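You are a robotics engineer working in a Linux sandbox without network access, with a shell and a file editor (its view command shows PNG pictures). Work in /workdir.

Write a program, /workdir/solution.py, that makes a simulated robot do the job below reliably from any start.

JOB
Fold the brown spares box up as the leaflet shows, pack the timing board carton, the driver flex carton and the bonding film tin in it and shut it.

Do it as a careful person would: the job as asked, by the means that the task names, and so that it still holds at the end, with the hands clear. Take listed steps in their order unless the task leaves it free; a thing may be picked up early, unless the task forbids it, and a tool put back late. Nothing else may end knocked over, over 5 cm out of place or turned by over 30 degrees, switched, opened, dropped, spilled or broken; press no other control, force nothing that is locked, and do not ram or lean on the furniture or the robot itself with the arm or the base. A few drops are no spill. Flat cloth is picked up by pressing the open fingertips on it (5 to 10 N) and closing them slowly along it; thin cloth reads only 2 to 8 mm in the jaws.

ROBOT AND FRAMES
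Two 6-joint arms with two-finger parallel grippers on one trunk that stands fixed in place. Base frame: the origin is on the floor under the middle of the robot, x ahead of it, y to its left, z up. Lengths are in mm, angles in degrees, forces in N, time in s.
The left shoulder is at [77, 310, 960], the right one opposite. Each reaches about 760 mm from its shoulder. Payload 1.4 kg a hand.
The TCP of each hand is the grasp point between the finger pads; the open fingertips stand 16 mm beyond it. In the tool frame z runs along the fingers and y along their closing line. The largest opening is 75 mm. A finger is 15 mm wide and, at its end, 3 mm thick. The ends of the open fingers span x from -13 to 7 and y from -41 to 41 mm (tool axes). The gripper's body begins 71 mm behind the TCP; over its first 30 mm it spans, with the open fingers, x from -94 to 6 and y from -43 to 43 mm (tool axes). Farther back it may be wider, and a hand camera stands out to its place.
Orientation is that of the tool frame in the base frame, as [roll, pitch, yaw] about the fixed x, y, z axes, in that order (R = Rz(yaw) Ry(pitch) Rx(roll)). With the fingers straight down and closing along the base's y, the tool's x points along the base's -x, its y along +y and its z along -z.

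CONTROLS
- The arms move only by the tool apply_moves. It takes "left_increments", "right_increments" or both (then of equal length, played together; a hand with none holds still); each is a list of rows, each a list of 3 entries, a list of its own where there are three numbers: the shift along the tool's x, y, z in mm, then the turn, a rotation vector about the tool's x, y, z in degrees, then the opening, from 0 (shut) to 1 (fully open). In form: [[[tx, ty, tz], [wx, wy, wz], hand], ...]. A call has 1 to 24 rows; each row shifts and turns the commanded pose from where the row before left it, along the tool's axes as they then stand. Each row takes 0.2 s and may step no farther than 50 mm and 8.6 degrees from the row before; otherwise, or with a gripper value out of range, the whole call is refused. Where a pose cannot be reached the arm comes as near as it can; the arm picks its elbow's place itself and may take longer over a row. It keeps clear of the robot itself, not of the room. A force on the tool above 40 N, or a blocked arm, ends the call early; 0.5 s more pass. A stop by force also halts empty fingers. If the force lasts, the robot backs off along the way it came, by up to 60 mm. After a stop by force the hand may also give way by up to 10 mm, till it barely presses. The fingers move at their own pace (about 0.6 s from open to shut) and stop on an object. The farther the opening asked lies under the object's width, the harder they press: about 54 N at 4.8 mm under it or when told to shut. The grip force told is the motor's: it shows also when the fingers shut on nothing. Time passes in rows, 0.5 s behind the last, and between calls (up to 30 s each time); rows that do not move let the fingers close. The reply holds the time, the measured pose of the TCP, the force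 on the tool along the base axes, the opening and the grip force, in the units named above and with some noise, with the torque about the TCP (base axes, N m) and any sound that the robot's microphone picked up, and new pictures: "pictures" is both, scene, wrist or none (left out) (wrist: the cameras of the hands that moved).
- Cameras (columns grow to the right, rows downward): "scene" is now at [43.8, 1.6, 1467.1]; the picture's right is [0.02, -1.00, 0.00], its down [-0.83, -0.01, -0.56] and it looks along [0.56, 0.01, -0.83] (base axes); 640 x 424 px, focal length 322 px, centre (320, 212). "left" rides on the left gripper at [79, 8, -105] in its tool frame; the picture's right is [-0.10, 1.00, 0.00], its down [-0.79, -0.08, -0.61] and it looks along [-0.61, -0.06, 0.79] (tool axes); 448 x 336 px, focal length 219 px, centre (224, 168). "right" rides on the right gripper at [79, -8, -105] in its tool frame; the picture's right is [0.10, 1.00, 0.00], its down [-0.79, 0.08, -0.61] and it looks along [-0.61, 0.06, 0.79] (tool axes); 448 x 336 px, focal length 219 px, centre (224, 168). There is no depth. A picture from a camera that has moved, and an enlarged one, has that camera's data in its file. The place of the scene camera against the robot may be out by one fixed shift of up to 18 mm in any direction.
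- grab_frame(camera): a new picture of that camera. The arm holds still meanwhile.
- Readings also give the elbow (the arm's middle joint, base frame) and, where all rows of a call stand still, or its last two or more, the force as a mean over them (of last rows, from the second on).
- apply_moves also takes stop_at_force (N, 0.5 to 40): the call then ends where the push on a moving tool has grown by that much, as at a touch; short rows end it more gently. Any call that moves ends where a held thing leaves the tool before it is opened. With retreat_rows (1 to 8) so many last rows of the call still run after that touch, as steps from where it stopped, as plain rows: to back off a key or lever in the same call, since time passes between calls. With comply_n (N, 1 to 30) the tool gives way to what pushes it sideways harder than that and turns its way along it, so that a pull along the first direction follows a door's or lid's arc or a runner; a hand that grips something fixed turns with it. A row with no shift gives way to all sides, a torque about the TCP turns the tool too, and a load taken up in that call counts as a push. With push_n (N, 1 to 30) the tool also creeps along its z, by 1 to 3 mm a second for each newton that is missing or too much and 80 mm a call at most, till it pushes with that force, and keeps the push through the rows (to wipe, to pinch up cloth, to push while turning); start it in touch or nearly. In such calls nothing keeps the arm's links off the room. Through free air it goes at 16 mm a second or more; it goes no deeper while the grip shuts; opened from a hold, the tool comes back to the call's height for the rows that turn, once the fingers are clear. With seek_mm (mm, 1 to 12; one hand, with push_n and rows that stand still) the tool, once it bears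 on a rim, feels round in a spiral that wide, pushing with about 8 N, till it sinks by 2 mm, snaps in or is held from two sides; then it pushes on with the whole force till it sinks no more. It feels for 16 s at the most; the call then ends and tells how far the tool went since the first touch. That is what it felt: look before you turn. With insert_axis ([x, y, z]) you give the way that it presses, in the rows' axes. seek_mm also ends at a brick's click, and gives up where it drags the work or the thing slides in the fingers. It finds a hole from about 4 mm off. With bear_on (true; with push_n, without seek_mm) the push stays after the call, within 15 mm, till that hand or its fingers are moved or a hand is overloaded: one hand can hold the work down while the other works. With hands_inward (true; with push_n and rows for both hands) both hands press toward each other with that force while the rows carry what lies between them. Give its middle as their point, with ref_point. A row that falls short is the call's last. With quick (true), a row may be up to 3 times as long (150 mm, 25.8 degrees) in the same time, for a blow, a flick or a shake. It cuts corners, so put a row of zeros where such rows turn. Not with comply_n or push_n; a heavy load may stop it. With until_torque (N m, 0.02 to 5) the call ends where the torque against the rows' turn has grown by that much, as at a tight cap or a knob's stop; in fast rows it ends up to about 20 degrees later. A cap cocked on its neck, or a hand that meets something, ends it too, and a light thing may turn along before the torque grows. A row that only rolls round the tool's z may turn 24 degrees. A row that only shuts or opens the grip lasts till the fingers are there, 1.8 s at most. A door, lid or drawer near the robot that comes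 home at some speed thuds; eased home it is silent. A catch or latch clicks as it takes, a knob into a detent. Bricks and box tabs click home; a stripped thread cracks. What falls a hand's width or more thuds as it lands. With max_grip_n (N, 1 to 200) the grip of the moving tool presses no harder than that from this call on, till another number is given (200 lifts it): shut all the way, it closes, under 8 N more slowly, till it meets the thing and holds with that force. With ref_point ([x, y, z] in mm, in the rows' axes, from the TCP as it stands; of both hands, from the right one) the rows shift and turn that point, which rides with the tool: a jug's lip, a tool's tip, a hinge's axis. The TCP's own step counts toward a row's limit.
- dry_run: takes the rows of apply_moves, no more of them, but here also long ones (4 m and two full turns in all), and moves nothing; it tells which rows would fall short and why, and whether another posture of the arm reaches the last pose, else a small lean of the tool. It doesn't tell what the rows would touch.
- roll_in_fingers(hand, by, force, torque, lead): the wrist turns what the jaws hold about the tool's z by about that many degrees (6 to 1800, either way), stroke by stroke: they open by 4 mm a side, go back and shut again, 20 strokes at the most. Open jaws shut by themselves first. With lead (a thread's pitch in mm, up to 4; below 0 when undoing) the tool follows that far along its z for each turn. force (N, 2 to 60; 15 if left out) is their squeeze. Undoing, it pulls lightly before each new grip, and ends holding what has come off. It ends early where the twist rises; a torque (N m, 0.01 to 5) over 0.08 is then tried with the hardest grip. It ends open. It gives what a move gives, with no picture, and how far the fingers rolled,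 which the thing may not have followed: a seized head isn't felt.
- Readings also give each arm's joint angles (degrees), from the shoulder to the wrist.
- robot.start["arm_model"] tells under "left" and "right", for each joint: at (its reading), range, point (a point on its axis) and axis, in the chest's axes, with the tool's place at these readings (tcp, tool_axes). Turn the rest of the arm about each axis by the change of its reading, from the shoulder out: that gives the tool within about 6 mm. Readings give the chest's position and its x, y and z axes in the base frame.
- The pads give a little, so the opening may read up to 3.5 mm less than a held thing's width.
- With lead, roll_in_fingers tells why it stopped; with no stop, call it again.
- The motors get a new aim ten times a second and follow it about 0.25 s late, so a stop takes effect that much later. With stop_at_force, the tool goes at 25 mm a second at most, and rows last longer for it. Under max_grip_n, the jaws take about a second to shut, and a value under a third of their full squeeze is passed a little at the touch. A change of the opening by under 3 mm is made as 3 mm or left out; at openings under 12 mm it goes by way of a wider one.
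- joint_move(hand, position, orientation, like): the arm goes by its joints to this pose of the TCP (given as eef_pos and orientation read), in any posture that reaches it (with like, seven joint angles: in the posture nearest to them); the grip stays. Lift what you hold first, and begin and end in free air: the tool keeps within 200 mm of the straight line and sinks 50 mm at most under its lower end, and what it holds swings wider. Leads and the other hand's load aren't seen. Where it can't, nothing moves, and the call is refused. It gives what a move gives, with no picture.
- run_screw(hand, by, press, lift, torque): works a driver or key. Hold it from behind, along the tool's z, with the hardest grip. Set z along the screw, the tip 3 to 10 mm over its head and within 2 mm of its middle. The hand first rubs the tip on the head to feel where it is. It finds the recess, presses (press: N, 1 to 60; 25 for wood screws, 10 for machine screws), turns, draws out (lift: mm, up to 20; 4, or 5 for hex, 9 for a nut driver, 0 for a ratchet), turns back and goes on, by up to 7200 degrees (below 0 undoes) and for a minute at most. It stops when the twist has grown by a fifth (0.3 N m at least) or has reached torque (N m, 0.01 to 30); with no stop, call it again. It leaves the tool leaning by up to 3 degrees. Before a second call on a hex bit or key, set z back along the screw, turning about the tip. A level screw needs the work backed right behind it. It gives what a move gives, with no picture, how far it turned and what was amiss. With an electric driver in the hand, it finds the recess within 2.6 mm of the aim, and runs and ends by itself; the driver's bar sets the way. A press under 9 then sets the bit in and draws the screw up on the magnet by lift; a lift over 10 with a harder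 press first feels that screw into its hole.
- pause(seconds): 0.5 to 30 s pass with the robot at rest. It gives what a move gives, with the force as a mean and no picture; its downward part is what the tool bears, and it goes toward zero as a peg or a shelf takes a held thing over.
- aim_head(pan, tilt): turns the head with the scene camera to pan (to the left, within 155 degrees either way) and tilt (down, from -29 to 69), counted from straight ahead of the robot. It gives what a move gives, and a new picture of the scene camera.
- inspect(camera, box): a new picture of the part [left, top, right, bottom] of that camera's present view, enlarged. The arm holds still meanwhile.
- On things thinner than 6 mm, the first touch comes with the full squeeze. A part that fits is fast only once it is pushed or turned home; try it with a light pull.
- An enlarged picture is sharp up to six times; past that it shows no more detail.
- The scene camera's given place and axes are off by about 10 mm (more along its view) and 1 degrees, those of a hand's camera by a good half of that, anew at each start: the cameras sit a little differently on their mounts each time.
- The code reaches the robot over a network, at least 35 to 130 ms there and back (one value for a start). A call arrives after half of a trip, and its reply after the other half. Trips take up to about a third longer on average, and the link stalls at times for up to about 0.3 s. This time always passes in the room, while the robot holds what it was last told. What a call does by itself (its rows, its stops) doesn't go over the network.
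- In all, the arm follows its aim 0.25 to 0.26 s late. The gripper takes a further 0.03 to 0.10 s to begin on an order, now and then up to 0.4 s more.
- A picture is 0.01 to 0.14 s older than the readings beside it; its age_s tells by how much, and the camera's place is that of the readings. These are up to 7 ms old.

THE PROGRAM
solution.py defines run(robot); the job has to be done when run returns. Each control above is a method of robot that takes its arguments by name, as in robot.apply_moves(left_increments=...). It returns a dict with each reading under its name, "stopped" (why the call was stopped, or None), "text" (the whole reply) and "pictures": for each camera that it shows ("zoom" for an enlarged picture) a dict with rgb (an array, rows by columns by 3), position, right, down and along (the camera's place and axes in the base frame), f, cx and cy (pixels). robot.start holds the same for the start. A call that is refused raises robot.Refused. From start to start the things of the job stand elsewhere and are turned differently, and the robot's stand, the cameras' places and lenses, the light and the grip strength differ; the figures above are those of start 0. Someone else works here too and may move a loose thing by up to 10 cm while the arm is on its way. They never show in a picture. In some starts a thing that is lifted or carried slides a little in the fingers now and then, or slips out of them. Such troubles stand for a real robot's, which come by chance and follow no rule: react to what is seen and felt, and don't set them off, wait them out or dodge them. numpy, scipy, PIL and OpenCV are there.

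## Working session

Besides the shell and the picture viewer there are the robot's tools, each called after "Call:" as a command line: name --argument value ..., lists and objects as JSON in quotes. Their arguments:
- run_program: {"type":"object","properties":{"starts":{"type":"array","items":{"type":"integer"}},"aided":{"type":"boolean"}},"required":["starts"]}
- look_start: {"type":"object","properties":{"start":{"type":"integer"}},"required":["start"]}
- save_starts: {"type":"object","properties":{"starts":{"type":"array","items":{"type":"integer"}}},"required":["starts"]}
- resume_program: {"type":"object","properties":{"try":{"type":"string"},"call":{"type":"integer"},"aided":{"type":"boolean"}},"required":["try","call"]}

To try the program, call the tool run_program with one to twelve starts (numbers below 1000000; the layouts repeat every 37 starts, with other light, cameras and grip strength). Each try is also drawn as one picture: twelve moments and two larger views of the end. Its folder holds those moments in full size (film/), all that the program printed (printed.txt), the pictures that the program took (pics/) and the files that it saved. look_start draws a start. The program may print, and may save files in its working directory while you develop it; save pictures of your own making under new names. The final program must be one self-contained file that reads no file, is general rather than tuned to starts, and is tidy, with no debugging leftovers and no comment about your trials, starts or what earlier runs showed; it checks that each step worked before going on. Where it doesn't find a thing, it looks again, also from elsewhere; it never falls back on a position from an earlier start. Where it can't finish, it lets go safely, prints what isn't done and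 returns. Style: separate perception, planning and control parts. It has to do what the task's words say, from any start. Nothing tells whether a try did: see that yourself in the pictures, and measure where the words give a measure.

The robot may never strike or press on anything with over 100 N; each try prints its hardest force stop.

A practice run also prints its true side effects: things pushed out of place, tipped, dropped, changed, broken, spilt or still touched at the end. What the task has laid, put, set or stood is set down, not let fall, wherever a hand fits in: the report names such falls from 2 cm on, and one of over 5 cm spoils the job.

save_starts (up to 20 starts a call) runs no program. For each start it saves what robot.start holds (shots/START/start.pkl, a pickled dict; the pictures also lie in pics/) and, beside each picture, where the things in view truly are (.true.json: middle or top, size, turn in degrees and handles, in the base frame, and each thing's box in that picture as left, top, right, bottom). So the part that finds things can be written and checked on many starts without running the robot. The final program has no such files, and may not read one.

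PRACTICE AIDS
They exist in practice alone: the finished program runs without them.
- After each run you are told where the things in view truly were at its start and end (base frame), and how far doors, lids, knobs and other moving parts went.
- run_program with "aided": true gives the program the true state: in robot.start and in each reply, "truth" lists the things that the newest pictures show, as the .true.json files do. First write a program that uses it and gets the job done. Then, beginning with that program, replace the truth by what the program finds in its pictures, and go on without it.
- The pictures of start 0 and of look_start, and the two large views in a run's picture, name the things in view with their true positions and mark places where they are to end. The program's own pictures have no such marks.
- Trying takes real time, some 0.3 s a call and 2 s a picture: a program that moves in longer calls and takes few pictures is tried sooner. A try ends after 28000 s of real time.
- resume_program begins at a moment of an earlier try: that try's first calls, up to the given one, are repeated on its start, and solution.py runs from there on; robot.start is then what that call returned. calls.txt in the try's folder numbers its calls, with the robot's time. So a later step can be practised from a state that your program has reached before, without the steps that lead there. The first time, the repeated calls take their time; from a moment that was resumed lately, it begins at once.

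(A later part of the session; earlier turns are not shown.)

View /workdir/tmp/m.png

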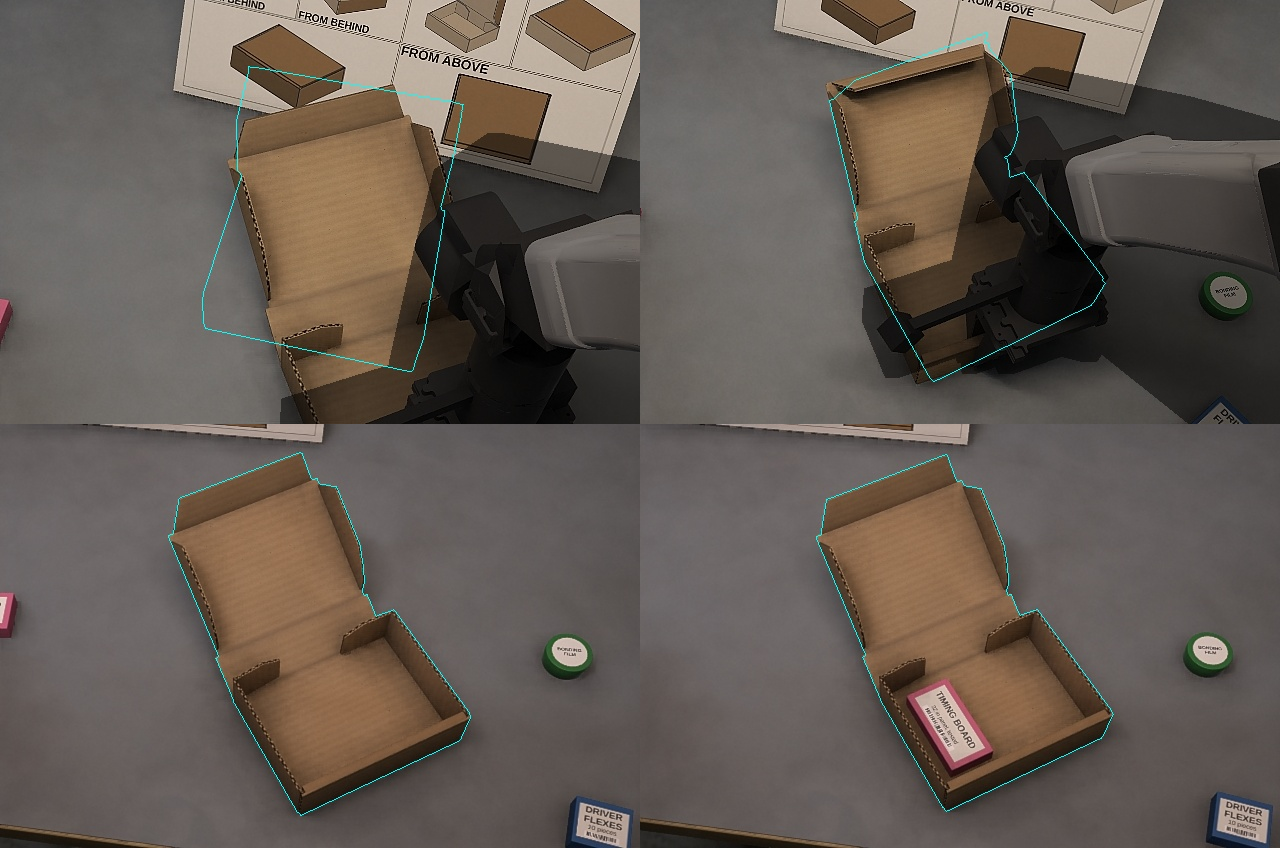

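```bash
cd /workdir; wc -l src2/*; cat src2/job.py
```

```text
   109 src2/bench.py
   152 src2/blank.py
   410 src2/ctl.py
   117 src2/geo.py
   723 src2/job.py
   443 src2/plan.py
   252 src2/see.py
  2206 total
from plan import *

# =============================================================================
# The job: moves that all its steps share
# =============================================================================

FRONT_WALL = 8.7    # its thickness once it is rolled


class Hands:
    def __init__(self, robot):
        self.rig = Rig(robot)
        self.arms = self.rig.arms
        self.bench = Bench(self.rig)
        self.holder = None      # the side whose hand holds a wall of the box
        self.grip = None        # that hand's pose in the box's frame

    def go(self, steps):
        """Takes hands through free air to their steps, given by side."""
        obstacles = self.bench.obstacles()
        self.rig.play({side: transit(self.arms[side], step, obstacles) for side, step in steps.items()})
        for side in steps:
            if length(self.arms[side].miss) > 18:
                self.rig.synchronise(side)

    def approach(self, steps):
        """As go, towards the box while it lies loose."""
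        self.go(steps)
        if self.bench.box_has_moved():
            raise Trouble('the box has been moved')

    def is_parked(self, side):
        return length((self.arms[side].aim - parking_pose(side, self.bench.table))[:3, 3]) < 40

    def park(self, *sides):
        steps = {side: Step(parking_pose(side, self.bench.table), point=TIP) for side in sides if not self.is_parked(side)}
        if steps:
            self.go(steps)

    def look(self, *free):
        """Clears the view, finds the box and measures these creases."""
        self.park(*SIDES)
        self.bench.find_box(*free)

    def press_on(self, side, pose, push):
        self.rig.move(side, Step(drawn_back(pose, 6), 0, point=TIP), stride=15)
        self.rig.move(side, Step(raised(pose, -3)), Step(pose, push=push), stride=4)
        if self.arms[side].miss[2] > 7:
            raise Trouble(f'what the {HANDS[side]} hand presses on does not go down')

    def let_up(self, side, pose, distance=70):
        self.rig.move(side, Step(push=-8 * Z), Step(raised(pose, -2), push=NO_PUSH), Step(raised(pose, 4)),
                      Step(drawn_back(pose, distance)), stride=25)

    def take_wall(self, side, grip, thickness, force):
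        pose = self.bench.box @ grip
        self.approach({side: Step(raised(pose, 57), thickness + 30, point=TIP)})
        self.rig.move(side, Step(raised(pose, 42), thickness + 20))
        self.rig.settle(side, within=2.5)
        self.rig.move(side, Step(pose), stride=15)
        self.rig.grip(side, force, thickness, 'the wall')
        self.holder, self.grip = side, grip

    def leave_wall(self):
        side, self.holder = self.holder, None
        pose = self.bench.box @ self.grip
        self.rig.move(side, Step(pose, push=NO_PUSH, point=TIP), Step(opening=self.arms[side].width + 18), Step(), Step(),
                      Step(raised(pose, 58)))

    def follow_holder(self):
        self.bench.box = box_under(self.arms[self.holder].pose, self.grip, self.bench.table)

    def station(self, name):
        return station(name, self.bench.folds, self.bench.room, self.bench.table)

    def carry(self, goal, *free):
        """Slides the box to the goal by the wall that is held, and sees how it then lies in the hand."""
        bench, side = self.bench, self.holder
        way = sliding_way(bench.box, goal, bench.folds, bench.room)
        self.rig.move(side, *[Step(raised(box, 2) @ self.grip, push=NO_PUSH) for box in way], stride=14)
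        self.rig.settle(side)
        self.follow_holder()
        bench.find_box(*free, held=True)
        if not is_near(bench.box, box_under(self.arms[side].pose, self.grip, bench.table), 10, 4):
            self.holder = None
            raise Trouble('the box has slid in the fingers')
        self.grip = inverse(bench.box) @ box_under(self.arms[side].aim, self.grip, bench.table) @ self.grip

    def back_off(self):
        """Stops pushing, sets the box level, lets go and draws back."""
        for side in sorted(SIDES, key=lambda side: side == self.holder):
            arm = self.arms[side]
            with suppress(Trouble):
                if side == self.holder:
                    self.follow_holder()
                    self.leave_wall()
                elif not self.is_parked(side):
                    self.rig.move(side, Step(push=NO_PUSH), Step(opening=min(arm.width + 14, FULL_OPENING)), Step(), Step())
                    self.rig.move(side, Step(drawn_back(arm.aim, 60)), stride=15)


# =============================================================================
# The job: getting ready
# =============================================================================

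def find_blank(hands):
    hands.go({side: Step(parking_pose(side, hands.bench.table)) for side in SIDES})
    for side in SIDES:
        hands.rig.synchronise(side)
    hands.bench.find_blank()
    hands.look()


def calibrate(hands, side, least):
    """Learns an arm's errors from pictures of the flat blank that its hand takes in varied postures."""
    arm, box, sightings = hands.arms[side], hands.bench.box, []
    if arm.sightings >= 9:
        return
    for pose in survey_poses(arm, side, box):
        with suppress(Trouble):     # any posture that the arm gets to will do
            hands.go({side: Step(pose, FULL_OPENING)})
        camera, covariance, fitting = locate_camera(hands.rig.hand_view(side), box)
        if fitting > 90:
            sightings.append((arm.reading, arm.command, camera, covariance))
            if len(sightings) in (1, 3):
                arm.calibrate(sightings)
    hands.look()
    if len(sightings) < least or not is_near(box, hands.bench.box, 2, 0.7):
        raise Trouble('the blank was not seen often enough in one place')
    if arm.calibrate(sightings) > 1.5:
        raise Trouble('the pictures of the blank do not agree')
    arm.sightings = len(sightings)


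def draw_into_place(hands):
    """Slides the flat blank, stroke by stroke, to where its sides are folded."""
    bench = hands.bench
    for _ in range(9):
        if is_near(bench.box, hands.station('sides'), 10, 4):
            return
        make_way(hands)
        ways = [stroke_way(bench.box, hands.station('sides'), bench.room, share) for share in (1, 0.6, 0.3)]
        strokes = ((way, drag_stroke(hands.arms, way, bench.room)) for way in ways)
        way, stroke = next((each for each in strokes if each[1]), (None, None))
        if stroke is None:
            raise Trouble('the blank lies out of reach')
        drag(hands, stroke)
        bench.box = way[-1]
        hands.look()
    raise Trouble('the blank does not follow the fingers')


def drag(hands, stroke):
    hands.approach({side: Step(raised(poses[0], 25), 0, point=TIP) for side, poses in stroke.items()})
    hands.rig.move_both({side: [Step(raised(poses[0], -3))] for side, poses in stroke.items()}, stride=4)
    steps = {}
    for side, poses in stroke.items():
        steps[side] = [Step(poses[0], push=-7 * Z)]
        for first, last in zip(poses, poses[1:]):
            way = last[:3, 3] - first[:3, 3]
            steps[side].append(Step(last, push=7 * (0.45 * way / max(length(way), 1.0) - Z)))
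        steps[side] += [Step(push=-2 * Z), Step(raised(poses[-1], 20), push=NO_PUSH)]
    hands.rig.move_both(steps, stride=12)


# =============================================================================
# The job: folding the tray
# =============================================================================

def fold_side(hands, side):
    """Folds a side over while the other hand holds the base down."""
    rig, bench, name = hands.rig, hands.bench, ('side', side)
    if bench.folds[name] > 52:
        return
    jaws = Jaws(bench.box @ crease_frame(name), -side)
    outer, _, inner = jaws.fingers()
    hold = fingertip_on(bench.box, -side, 45, 0, CARD, 30)
    flat = bench.folds[name] < 15
    hands.approach({side: inner(-24, 20, -4, 75) if flat else outer(62, 12, -30, 60),
                    -side: Step(shift(55 * Z - 70 * jaws.outward) @ hold, 0)})
    if flat:
        prise_side(hands, side, jaws)
    rig.move_both({side: [outer(56, 8, -30, 52), outer(55, 4, -30, 42)],
                   -side: [Step(shift(55 * Z - 20 * jaws.outward) @ hold), Step(raised(hold, 12))]})
    hands.press_on(-side, hold, 3 * jaws.outward - 20 * Z)
    rig.move(side, outer(53, -1, -30, 42), outer(42, -1, -30, 42, (-6, 0)), stride=5)
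    rig.move(side, outer(36, 8, -30, 42, (-6, 1)), outer(23, 20, -8, 42, (-6, 0)), stride=5)
    rig.move(side, outer(0, 25, 3, 42, (-5, 0)), outer(-22, 20, -3, 42, (-7, -3)), stride=8)
    rig.move(side, outer(12, 30, -5, 42), outer(30, 60, -10, 42), stride=10)
    hands.let_up(-side, hold)
    bench.folds[name] = 68
    hands.look(name)
    if bench.folds[name] <= 52:
        raise Trouble('the side has not stayed up')


def prise_side(hands, side, jaws):
    """Lifts a side's edge off the table: one finger presses the base, the other bites on the edge, the hand rocks."""
    rig = hands.rig
    outer, _, inner = jaws.fingers()
    rig.move(side, inner(-24, 9, -4, 75))
    rig.settle(side, within=2)
    rig.move(side, inner(-24, 0, -4, 75), inner(-24, CARD, -4, 75, (0, -14)), stride=4)
    rig.move(side, inner(-24, CARD, -4, 69, (0, -14), 55), max_grip_n=6)
    width = hands.arms[side].width
    rig.move(side, inner(-24, CARD, -3, width, (-3, -21), width - 18), max_grip_n=14)
    rig.move(side, inner(-24, CARD, 24, width - 6, (-3, -21), width - 18), turn=6)
    rig.move(side, inner(-24, CARD, 22, 75, (0, -12)), inner(-24, CARD + 6, 10, 75), outer(57, 8, -30, 60), turn=6)


def set_sides(hands):
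    """Bends both sides far over and holds them there, so that they spring back no farther than upright."""
    rig, bench = hands.rig, hands.bench
    names = [('side', side) for side in SIDES]
    jaws = {side: Jaws(bench.box @ crease_frame(('side', side)), -side) for side in SIDES}

    def step(side, x, z, push=(0, 0)):
        return jaws[side].step(0, x, z, -15, 0, push)

    def places():
        return np.transpose([jaws[side].place(hands.arms[side].pose) for side in SIDES])

    hands.approach({side: step(side, 42, 60) for side in SIDES})
    rig.move_both({side: [step(side, 38, 29)] for side in SIDES})
    rig.settle(*SIDES, within=2)
    rig.move_both({side: [step(side, 22, 29, (-1, 0)), step(side, 4, 30, (-4, 0)), step(side, -19, 24, (-6.5, -3))]
                   for side in SIDES}, stride=8)
    first, forces, end = places()[1], np.full(2, 14.0), rig.clock + 18
    while rig.clock < end:
        if places()[0].min() < -42:
            raise Trouble('a finger has slipped over its side')
        rig.move_both({side: [step(side, -21, 21, (-6, -force)), Step(), Step(), Step()] for side, force in zip(SIDES, forces)})
        sunk = first - places()[1]
        forces = np.clip(forces + 1.5 * (sunk < 3.2) - 4 * (sunk > 3.9), 4, 22)
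    rig.move_both({side: [step(side, -17, 25, (-4, -2)), step(side, 14, 32), step(side, 26, 65)] for side in SIDES}, stride=10)
    bench.folds.update(with_walls(88, -13, -13))
    hands.look(*names)
    if min(bench.folds[name] for name in names) < 78:
        raise Trouble('the sides do not stand upright')


def fold_ears(hands, side):
    """Folds both ears of a side in, while the other hand holds the lid down."""
    bench = hands.bench
    goal = ear_station(hands.arms, bench.box, bench.folds, bench.room, side)
    if goal is not bench.box:
        make_way(hands, goal)
        hands.take_wall(LEFT, side_wall_grip(LEFT), CARD, 25)
        hands.carry(goal)
        hands.leave_wall()
    hold = lid_hold(bench.box, -side)
    hands.approach({-side: Step(drawn_back(hold, 65), 0)})
    hands.press_on(-side, hold, -12 * Z)
    for ear in ears_to_fold(bench.folds, side):
        fold_ear(hands, side, ear)
    hands.let_up(-side, hold)
    hands.look()


def fold_ear(hands, side, ear):
    rig, box, folds = hands.rig, hands.bench.box, hands.bench.folds
    sweep = ear_sweep(hands.arms[side], box, ear, folds[ear])
    if sweep is None:
        raise Trouble('the ear lies out of reach')
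    first, lean, most = sweep
    at, reach = partial(ear_pinch, box, ear), partial(ear_reach, box, ear, folds[ear], first, lean)
    hands.go({side: reach(back=35)})
    rig.move(side, reach(), stride=10)
    rig.move(side, at(first, 24, lean=lean, radius=33), at(first, 12, lean=lean), stride=8, max_grip_n=25)
    rig.grip(side, 25, CARD, 'the ear')
    folds[ear] = max(first, 20)
    rig.move(side, *[at(angle, push=1, lean=np.interp(angle, (first, 110), (lean, 15)))
                     for angle in np.linspace(first, most, 22)[1:]], turn=7.5)
    folds[ear] = 60
    rig.check_grip(side, CARD, 'the ear')
    rig.wait(12)
    rig.move(side, *[at(angle) for angle in np.linspace(most, 87, 11)[1:]], turn=7.5)
    rig.move(side, at(87, 18), Step(), at(87, 18, back=45), stride=12)
    folds[ear] = TRAY[ear]


def fold_front(hands):
    """Raises the front wall, rolls its inner half over the ears and presses the tabs into their slots."""
    bench = hands.bench
    if bench.folds['front'] > 80:
        return
    make_way(hands)
    hands.take_wall(LEFT, side_wall_grip(LEFT), CARD, 25)
    hands.carry(hands.station('front'))
    curled = bench.folds['top'] + bench.folds['inner'] > 55
    if curled:
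        catch_front(hands)
    else:
        raise_front(hands)
    bench.folds.update(front=52, top=40, inner=20)
    clicks = hands.rig.clicks
    roll_front(hands, 60 if curled else 76)
    hands.leave_wall()
    for inset in (3, 6, 0):
        if hands.rig.clicks == clicks:
            latch_front(hands, inset)
    hands.rig.move(RIGHT, Step(opening=30, push=NO_PUSH), Step(), Step(raised(hands.arms[RIGHT].aim, 55)))
    bench.folds.update(front=90, top=90, inner=90)
    hands.look('front')
    if bench.folds['front'] <= 80:
        bench.folds.update(top=45, inner=45)
        raise Trouble('the front wall has sprung open')


def front_jaws(hands):
    return Jaws(hands.bench.box @ crease_frame('front', 20), -1, -15)


def side_wall_pressed(hands):
    """The left hand pressing the box on the table against the right hand's push."""
    return Step(hands.bench.box @ raised(hands.grip, -8), push=4 * front_jaws(hands).outward - 20 * Z)


def raise_front(hands):
    """The left hand lifts the box a little, so that the right fingers get under the front wall and push it up."""
    rig, bench, box, grip, jaws = hands.rig, hands.bench, hands.bench.box, hands.grip, front_jaws(hands)
    middle, out = jaws.fingers()[1], jaws.outward
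    hands.go({RIGHT: middle(115, 40, -22, 0)})
    if bench.folds['front'] < 20:
        lifted = box @ turn_about(279 * Y, X, -5.5) @ turn_about(-86.5 * X, Y, -6) @ raised(grip, -8)
        rig.move_both({LEFT: [Step(lifted)], RIGHT: [middle(111, 9, -22, 0)]}, stride=10)
< truncated lines 336-434 >
...   rig.move_both({RIGHT: [counter_hold(pose, grip, slope, lift) for pose, slope, lift in way],
                   LEFT: [lid_pinch(pose, slope, -max(0, slope - 78) / 2, push=lift) for pose, slope, lift in way]})
    rig.wait(5)
    rig.move(LEFT, *[lid_pinch(box, slope, push=(slope - 48) / 10) for slope in np.linspace(80, 48, 5)])
    rig.move_both({LEFT: [lid_pinch(box, 48, opening=30), Step(), lid_pinch(box, 48, opening=40, back=85)],
                   RIGHT: [Step(box @ grip, push=-6 * Z, point=TIP), Step(), Step()]})
    bench.folds.update(back=45, flap=min(bench.folds['flap'], 20))
    bench.find_box('back', held=True)
    if bench.folds['back'] < 38:
        raise Trouble('the back wall has not stayed up')


def fold_wing(hands, side):
    rig, folds = hands.rig, hands.bench.folds
    at = partial(wing_pinch, hands.bench.box, side)
    rest, first = max(folds['back'], 42), max(folds['wing', side], 0)
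    come_to_lid(hands, at(rest, first, 44, back=85))
    rig.move(LEFT, at(rest, first, 44), stride=15)
    rig.grip(LEFT, 25, CARD, 'the wing')
    rig.move(LEFT, *[at(50, angle) for angle in np.linspace(first, 160, 23)[1:]], turn=7.5)
    rig.check_grip(LEFT, CARD, 'the wing')
    rig.wait(10)
    rig.move(LEFT, *[at(50, angle) for angle in np.linspace(160, 90, 11)[1:-1]], at(rest, 90), turn=7.5)
    rig.move(LEFT, at(rest, 90, 18), Step(), at(rest, 90, 18, back=85), stride=18)
    folds['wing', side] = 90


def fold_flap(hands):
    """Lowers the lid while it bends the flap, to stay within the wrist's reach, and then raises it again."""
    rig, folds = hands.rig, hands.bench.folds
    at = partial(flap_pinch, hands.bench.box)
    rest, first = folds['back'], folds['flap']
    come_to_lid(hands, at(rest, first, 50, back=45))
    rig.move(LEFT, at(rest, first, 50), stride=15)
    rig.grip(LEFT, 25, CARD, 'the flap')
    rig.move(LEFT, *[at(max(rest - angle / 2, 12), angle) for angle in np.linspace(first, 108, 16)[1:]], turn=7.5)
    rig.check_grip(LEFT, CARD, 'the flap')
    rig.move(LEFT, *[at(*pair) for pair in np.linspace((12, 108), (55, 44), 9)[1:]], at(46, 48), at(38, 52))
    rig.move(LEFT, at(38, 52, 20), Step(), at(38, 52, 20, back=40), stride=12)
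    folds.update(back=31, flap=52)


def come_to_lid(hands, step):
    if hands.is_parked(LEFT):
        hands.go({LEFT: step})
    else:
        hands.rig.move(LEFT, step, stride=25, turn=7.5)


# =============================================================================
# The job: the items
# =============================================================================

def find_item(hands, item):
    """Finds an item with the scene camera, or else from above with a hand's camera."""
    bench = hands.bench
    if bench.find_item(item):
        return bench.items[item]
    for side in SIDES:
        for pose in lookout_poses(side, bench.table):
            hands.go({side: Step(pose, FULL_OPENING)})
            view = hands.rig.hand_view(side)
            if any(bench.spot_item(view, item, bench.resting_place(place)) for place in item_candidates(view, item, bench.table)):
                hands.park(side)
                return bench.items[item]
        hands.park(side)
    raise Trouble(f'the {item.name} is nowhere to be seen')


def make_way(hands, by_way_of=None):
    """Sets aside each item that lies where the box has yet to go."""
    bench = hands.bench
    footprint = Footprint(bench.box, bench.folds, bench.room, by_way_of)
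    for item in ITEMS:
        glimpse = item_candidates(hands.rig.head, item, bench.table)[0]
        if item not in bench.items or length(glimpse - bench.items[item][:3, 3]) > 20:
            find_item(hands, item)
    for item in sorted(ITEMS, key=lambda each: -abs(bench.items[each][1, 3])):
        for attempt in range(5):
            if footprint.distance(apply(bench.items[item], item.points)).min() > 22:
                break
            if attempt == 4:
                raise Trouble(f'the {item.name} is in the way')
            others = {other: pose for other, pose in bench.items.items() if other is not item}
            try:
                transfer(hands, item, free_places(item, bench.items[item], others, footprint, bench.room))
            except Trouble as trouble:
                print(f'While setting the {item.name} aside: {trouble}.')
                hands.back_off()
            hands.look()
            find_item(hands, item)


def pack(hands, item):
    find_item(hands, item)
    if not hands.bench.is_packed(item):
        transfer(hands, item, item.berths(hands.bench.box))
        hands.look()
        find_item(hands, item)
    if not hands.bench.is_packed(item):
        raise Trouble(f'the {item.name} does not lie in its place')


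def transfer(hands, item, targets):
    """Takes an item from where it was seen to one of the target poses."""
    bench = hands.bench
    grasp, target = choose_grasp(hands.arms, item, bench.items[item], targets, bench.box, bench.obstacles(but=item))
    place = pick(hands, grasp)
    try:
        set_down(hands, grasp, target)
    except Trouble:
        if hands.arms[grasp.side].width > grasp.width - 6:
            set_down(hands, grasp, place)
        raise


def pick(hands, grasp):
    """Looks at the item once more from just above it, and grips it. Returns its pose."""
    rig, bench, side, item = hands.rig, hands.bench, grasp.side, grasp.item
    place = bench.items[item]
    hands.go({side: grasp.step(place, 50, FULL_OPENING)})
    if not bench.spot_item(rig.hand_view(side), item, place[:3, 3]):
        raise Trouble(f'the {item.name} is no longer there')
    seen = bench.items[item]
    turn = 0 if item.round else wrap(yaw_of(seen) - yaw_of(place), item.symmetry)
    if apart(place, seen)[0] > 15 or abs(turn) > 15:
        raise Trouble(f'the {item.name} has been moved')
    place = level(*seen[:3, 3], yaw_of(place) + turn)
    rig.move(side, grasp.step(place, 22, grasp.width + grasp.PLAY), Step(), stride=15)
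    rig.settle(side)
    rig.move(side, grasp.step(place, 0, grasp.width + grasp.PLAY), stride=8)
    rig.settle(side, within=2)
    rig.grip(side, 18, grasp.width, f'the {item.name}')
    return place


def set_down(hands, grasp, target):
    """Carries the item that is held to the target and lets go of it once it rests there."""
    rig, bench, side, item = hands.rig, hands.bench, grasp.side, grasp.item
    arm = hands.arms[side]
    now = box_under(arm.aim, grasp.pose, bench.table)
    way = carrying_way(item, now, target, bench.box, bench.obstacles(but=item))
    rig.move(side, *[grasp.step(pose) for pose in way], stride=14)
    rig.check_grip(side, grasp.width, f'the {item.name}')
    rig.move(side, grasp.step(target, 24), stride=12)
    rig.settle(side)
    rig.move(side, grasp.step(target, 6), stride=7)
    if arm.miss[2] < 6:
        rig.settle(side, within=2)
    rig.move(side, grasp.step(target, -1, push=2), stride=4)
    if arm.miss[2] > 9:
        raise Trouble(f'the {item.name} has met something')
    rig.move(side, grasp.step(target, 0, grasp.width + grasp.PLAY - 2), Step(), Step())
    bench.items[item] = target
    rig.move(side, grasp.step(target, 58, grasp.width + grasp.PLAY - 2), stride=15)


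# =============================================================================
# The job: shutting the box
# =============================================================================

def shut_box(hands):
    bench = hands.bench
    if bench.folds['back'] + bench.folds['lid'] < 160:
        hands.take_wall(RIGHT, front_wall_grip(0), FRONT_WALL, 60)
        hands.carry(hands.station('shut'), 'back', 'lid', 'flap')
        straddle = partial(lid_straddle, lid_jaws(hands)[0])
        swing_lid_over(hands, straddle)
        if not any(tuck_flap(hands, straddle) for _ in range(3)):
            raise Trouble('the flap does not go in')
    else:
        hands.approach({RIGHT: lid_jaws(hands)[1].step(0, -12, 82, -8, 16)})
    press_lid(hands)
    bench.folds.update(SHUT)
    hands.look('back', 'lid', 'flap')
    if bench.folds['back'] + bench.folds['lid'] < 173 or bench.folds['flap'] < 35:
        raise Trouble('the lid is not down')


def lid_jaws(hands):
    """The left jaws across the back wall and the right ones across the front wall."""
    return Jaws(hands.bench.box @ crease_frame('back'), 1, 12), Jaws(hands.bench.box @ crease_frame('front'), -1)


def swing_lid_over(hands, straddle):
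    """The left fingers push the back wall upright and the lid over, till the flap hangs above the front wall."""
    rig, folds = hands.rig, hands.bench.folds
    back, front = lid_jaws(hands)
    behind, stop = partial(lid_push, back), front.fingers()[0]
    slope, bend = folds['back'], max(folds['lid'], 0)
    rake, over = max(slope + bend - 22, 10), max(bend, 17)
    last_rake = max(20, over + 3)
    rig.move(LEFT, behind(slope, bend, 60, offset=(125, 130 - bend)), behind(slope, bend, rake + 10, offset=(125, 30)),
             behind(slope, bend, rake, offset=(90, 0)), stride=25, turn=7.5, max_grip_n=25)
    rig.move(LEFT, behind(slope, bend, rake, offset=11 * direction(slope + bend - 70)), stride=15)
    rig.move(LEFT, *[behind(angle, bend, each, 1.5) for angle, each in np.linspace((slope, rake), (90, last_rake), 7)],
             behind(90, (bend + over) / 2, last_rake, 4), behind(90, over, last_rake, 4), stride=12)
    widths = np.linspace(0, straddle(over, 4, 0).opening, 9)[1:]
    rig.move(LEFT, *[behind(90, over, last_rake - 2, 4, opening=width) for width in widths], straddle(over, 4, 0))
    hands.holder = None
    rig.move(RIGHT, stop(1.4, 12, 0, 22, (-3, 0)), Step(), stop(1.4, 36, 0, 22, (-3, 0)), stop(1.4, 36, -55, 26, (-4, 0)), turn=7)
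    rig.move_both({LEFT: [straddle(max(angle, over), 4, 0) for angle in (25, 35, 45, 50)],
                   RIGHT: [stop(1.4, 36, -55, 26, (-force, 0)) for force in (4, 3.5, 2.5, 2)]})
    rig.move(RIGHT, front.step(0, 35, 55, -55, 26))


def tuck_flap(hands, straddle):
    """The right hand bends the flap in and leads it inside the front wall while the lid comes down. Tells whether it is in."""
    rig, bench, ajar = hands.rig, hands.bench, 62
    rig.move_both({LEFT: [straddle(ajar, 3.5, 0)], RIGHT: [shoehorn(lid_jaws(hands)[1], (45, 95), 0, -10)]})
    bench.folds.update(back=90, lid=ajar)
    bench.find_box('lid', 'flap', held=True)
    front, bend, rest = lid_jaws(hands)[1], bench.folds['lid'], min(bench.folds['flap'], 80)
    horn = partial(shoehorn, front)
    rig.move(RIGHT, horn(flap_edge(bend, rest) + (12, -9), 0, -10), stride=12)
    rig.settle(RIGHT, within=2)
    last = next(angle for angle in range(130) if flap_edge(bend, angle)[0] < -10)
    way = [(ajar, 3.5, flap_edge(bend, angle) + (3, -9), push, tilt)
           for angle, push, tilt in np.linspace((rest, 1, -10), (max(last, rest), 3.2, -28), 5)]
    extra = 0
    for angle, on_lid, place, push, tilt in way + [(64, 5, (-7, 58), 3, -28), (67, 6, (-7, 53), 3, -28)]:
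        rig.move_both({LEFT: [straddle(angle, on_lid, 0.55 * push)], RIGHT: [horn(place, push + extra, tilt)]}, stride=6)
        extra = np.clip(extra + 0.15 * hands.arms[RIGHT].miss @ front.outward, -3, 3)
    rig.move_both({LEFT: [straddle(angle, on_lid, 3.3) for angle, on_lid in ((68, 7), (72, 8), (76, 11))],
                   RIGHT: [horn((-17, 52), 6), horn((-16, 44), 6, -24, 19), horn((-15, 37), 6, -20, 17)]}, stride=4)
    rig.move(LEFT, straddle(80, 16, 3.3), Step(), stride=5)
    if hands.arms[LEFT].miss[2] > 6 or hands.arms[RIGHT].miss[2] > 5 or front.place(hands.arms[RIGHT].pose)[0] > -3:
        rig.move_both({LEFT: [straddle(ajar, 2, 3), straddle(ajar, 2, 0)],
                       RIGHT: [horn((-15, 70), 4), horn((45, 95))]}, stride=8)
        return False
    rig.move_both({LEFT: [straddle(81, 14, 2), straddle(81, 6, 0), straddle(81, 2.5, 0)],
                   RIGHT: [horn((-12, 52), 2, -20, 17), horn((2, 78), 0, -20, 17), front.step(0, -12, 82, -8, 16)]}, stride=8)
    bench.folds.update(SHUT)
    return True


def press_lid(hands):
    """Presses the lid's front edge down flush with the top of the front wall, and then that wall down into its slots."""
    back, front = lid_jaws(hands)
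    middle = front.fingers()[1]
    hands.rig.move(RIGHT, middle(-12, 47, -8, 16, (0, -3)), middle(-12, 47, -8, 16, (0, -9)), stride=8)
    if not hands.is_parked(LEFT):
        loose = lid_straddle(back, 88, 0, 0)
        hands.rig.move(LEFT, loose, Step(drawn_back(loose.pose, 60)))
    hands.rig.move(RIGHT, middle(-12, 50, -8, 16), middle(-12, 70, -8, 16))
    hands.park(LEFT)
    seam = hands.bench.box @ tool_at(upright(-Y), np.array([0, -62, 48.0]))
    hands.rig.move(RIGHT, Step(raised(seam, 18), 0), turn=7.5)
    hands.rig.settle(RIGHT, within=2)
    hands.press_on(RIGHT, seam, -30 * Z)
    hands.let_up(RIGHT, seam, 50)


# =============================================================================
# The job as a whole
# =============================================================================

TRIES = 4


def job_steps():
    """Each step's name, what does it, and the creases that may stand at any angle if it goes wrong."""
    sides = [('side', side) for side in SIDES]
    steps = [('find the box', find_blank, None)]
    steps += [(f'calibrate the {HANDS[side]} arm', partial(calibrate, side=side, least=2), []) for side in SIDES]
    steps += [('find the free part of the table', lambda hands: hands.bench.take_bearings(), []),
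              ('draw the blank into place', draw_into_place, [])]
    steps += [(f'calibrate the {HANDS[side]} arm fully', partial(calibrate, side=side, least=7), []) for side in SIDES]
    steps += [(f'fold the {HANDS[side]} side up', partial(fold_side, side=side), [('side', side)]) for side in SIDES]
    steps += [('set the sides upright', set_sides, sides)]
    steps += [(f'fold the {HANDS[side]} ears in', partial(fold_ears, side=side), []) for side in (RIGHT, LEFT)]
    steps += [('roll the front wall', fold_front, ['front', 'inner']),
              ('fold the back wall and the lid', fold_lid, list(LID_FOLDED))]
    steps += [(f'pack the {item.name}', partial(pack, item=item), []) for item in ITEMS]
    return steps + [('shut the box', shut_box, ['back', 'lid', 'flap'])]


def attempt(hands, name, step, creases):
    """Tries a step, and after trouble looks and tries again. Tells whether it is done."""
    for earlier in range(TRIES):
        try:
            if earlier and creases is not None:
                hands.look(*creases)
            step(hands)
            return True
        except Trouble as trouble:
            print(f'While trying to {name}: {trouble}.')
            hands.back_off()
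    return False


def run(robot):
    hands = Hands(robot)
    steps = job_steps()
    while steps and attempt(hands, *steps[0]):
        steps.pop(0)
    with suppress(Trouble):
        hands.park(*SIDES)
    print('Not done: ' + ', '.join(name for name, *_ in steps) + '.' if steps else 'The box is folded, packed and shut.')
```

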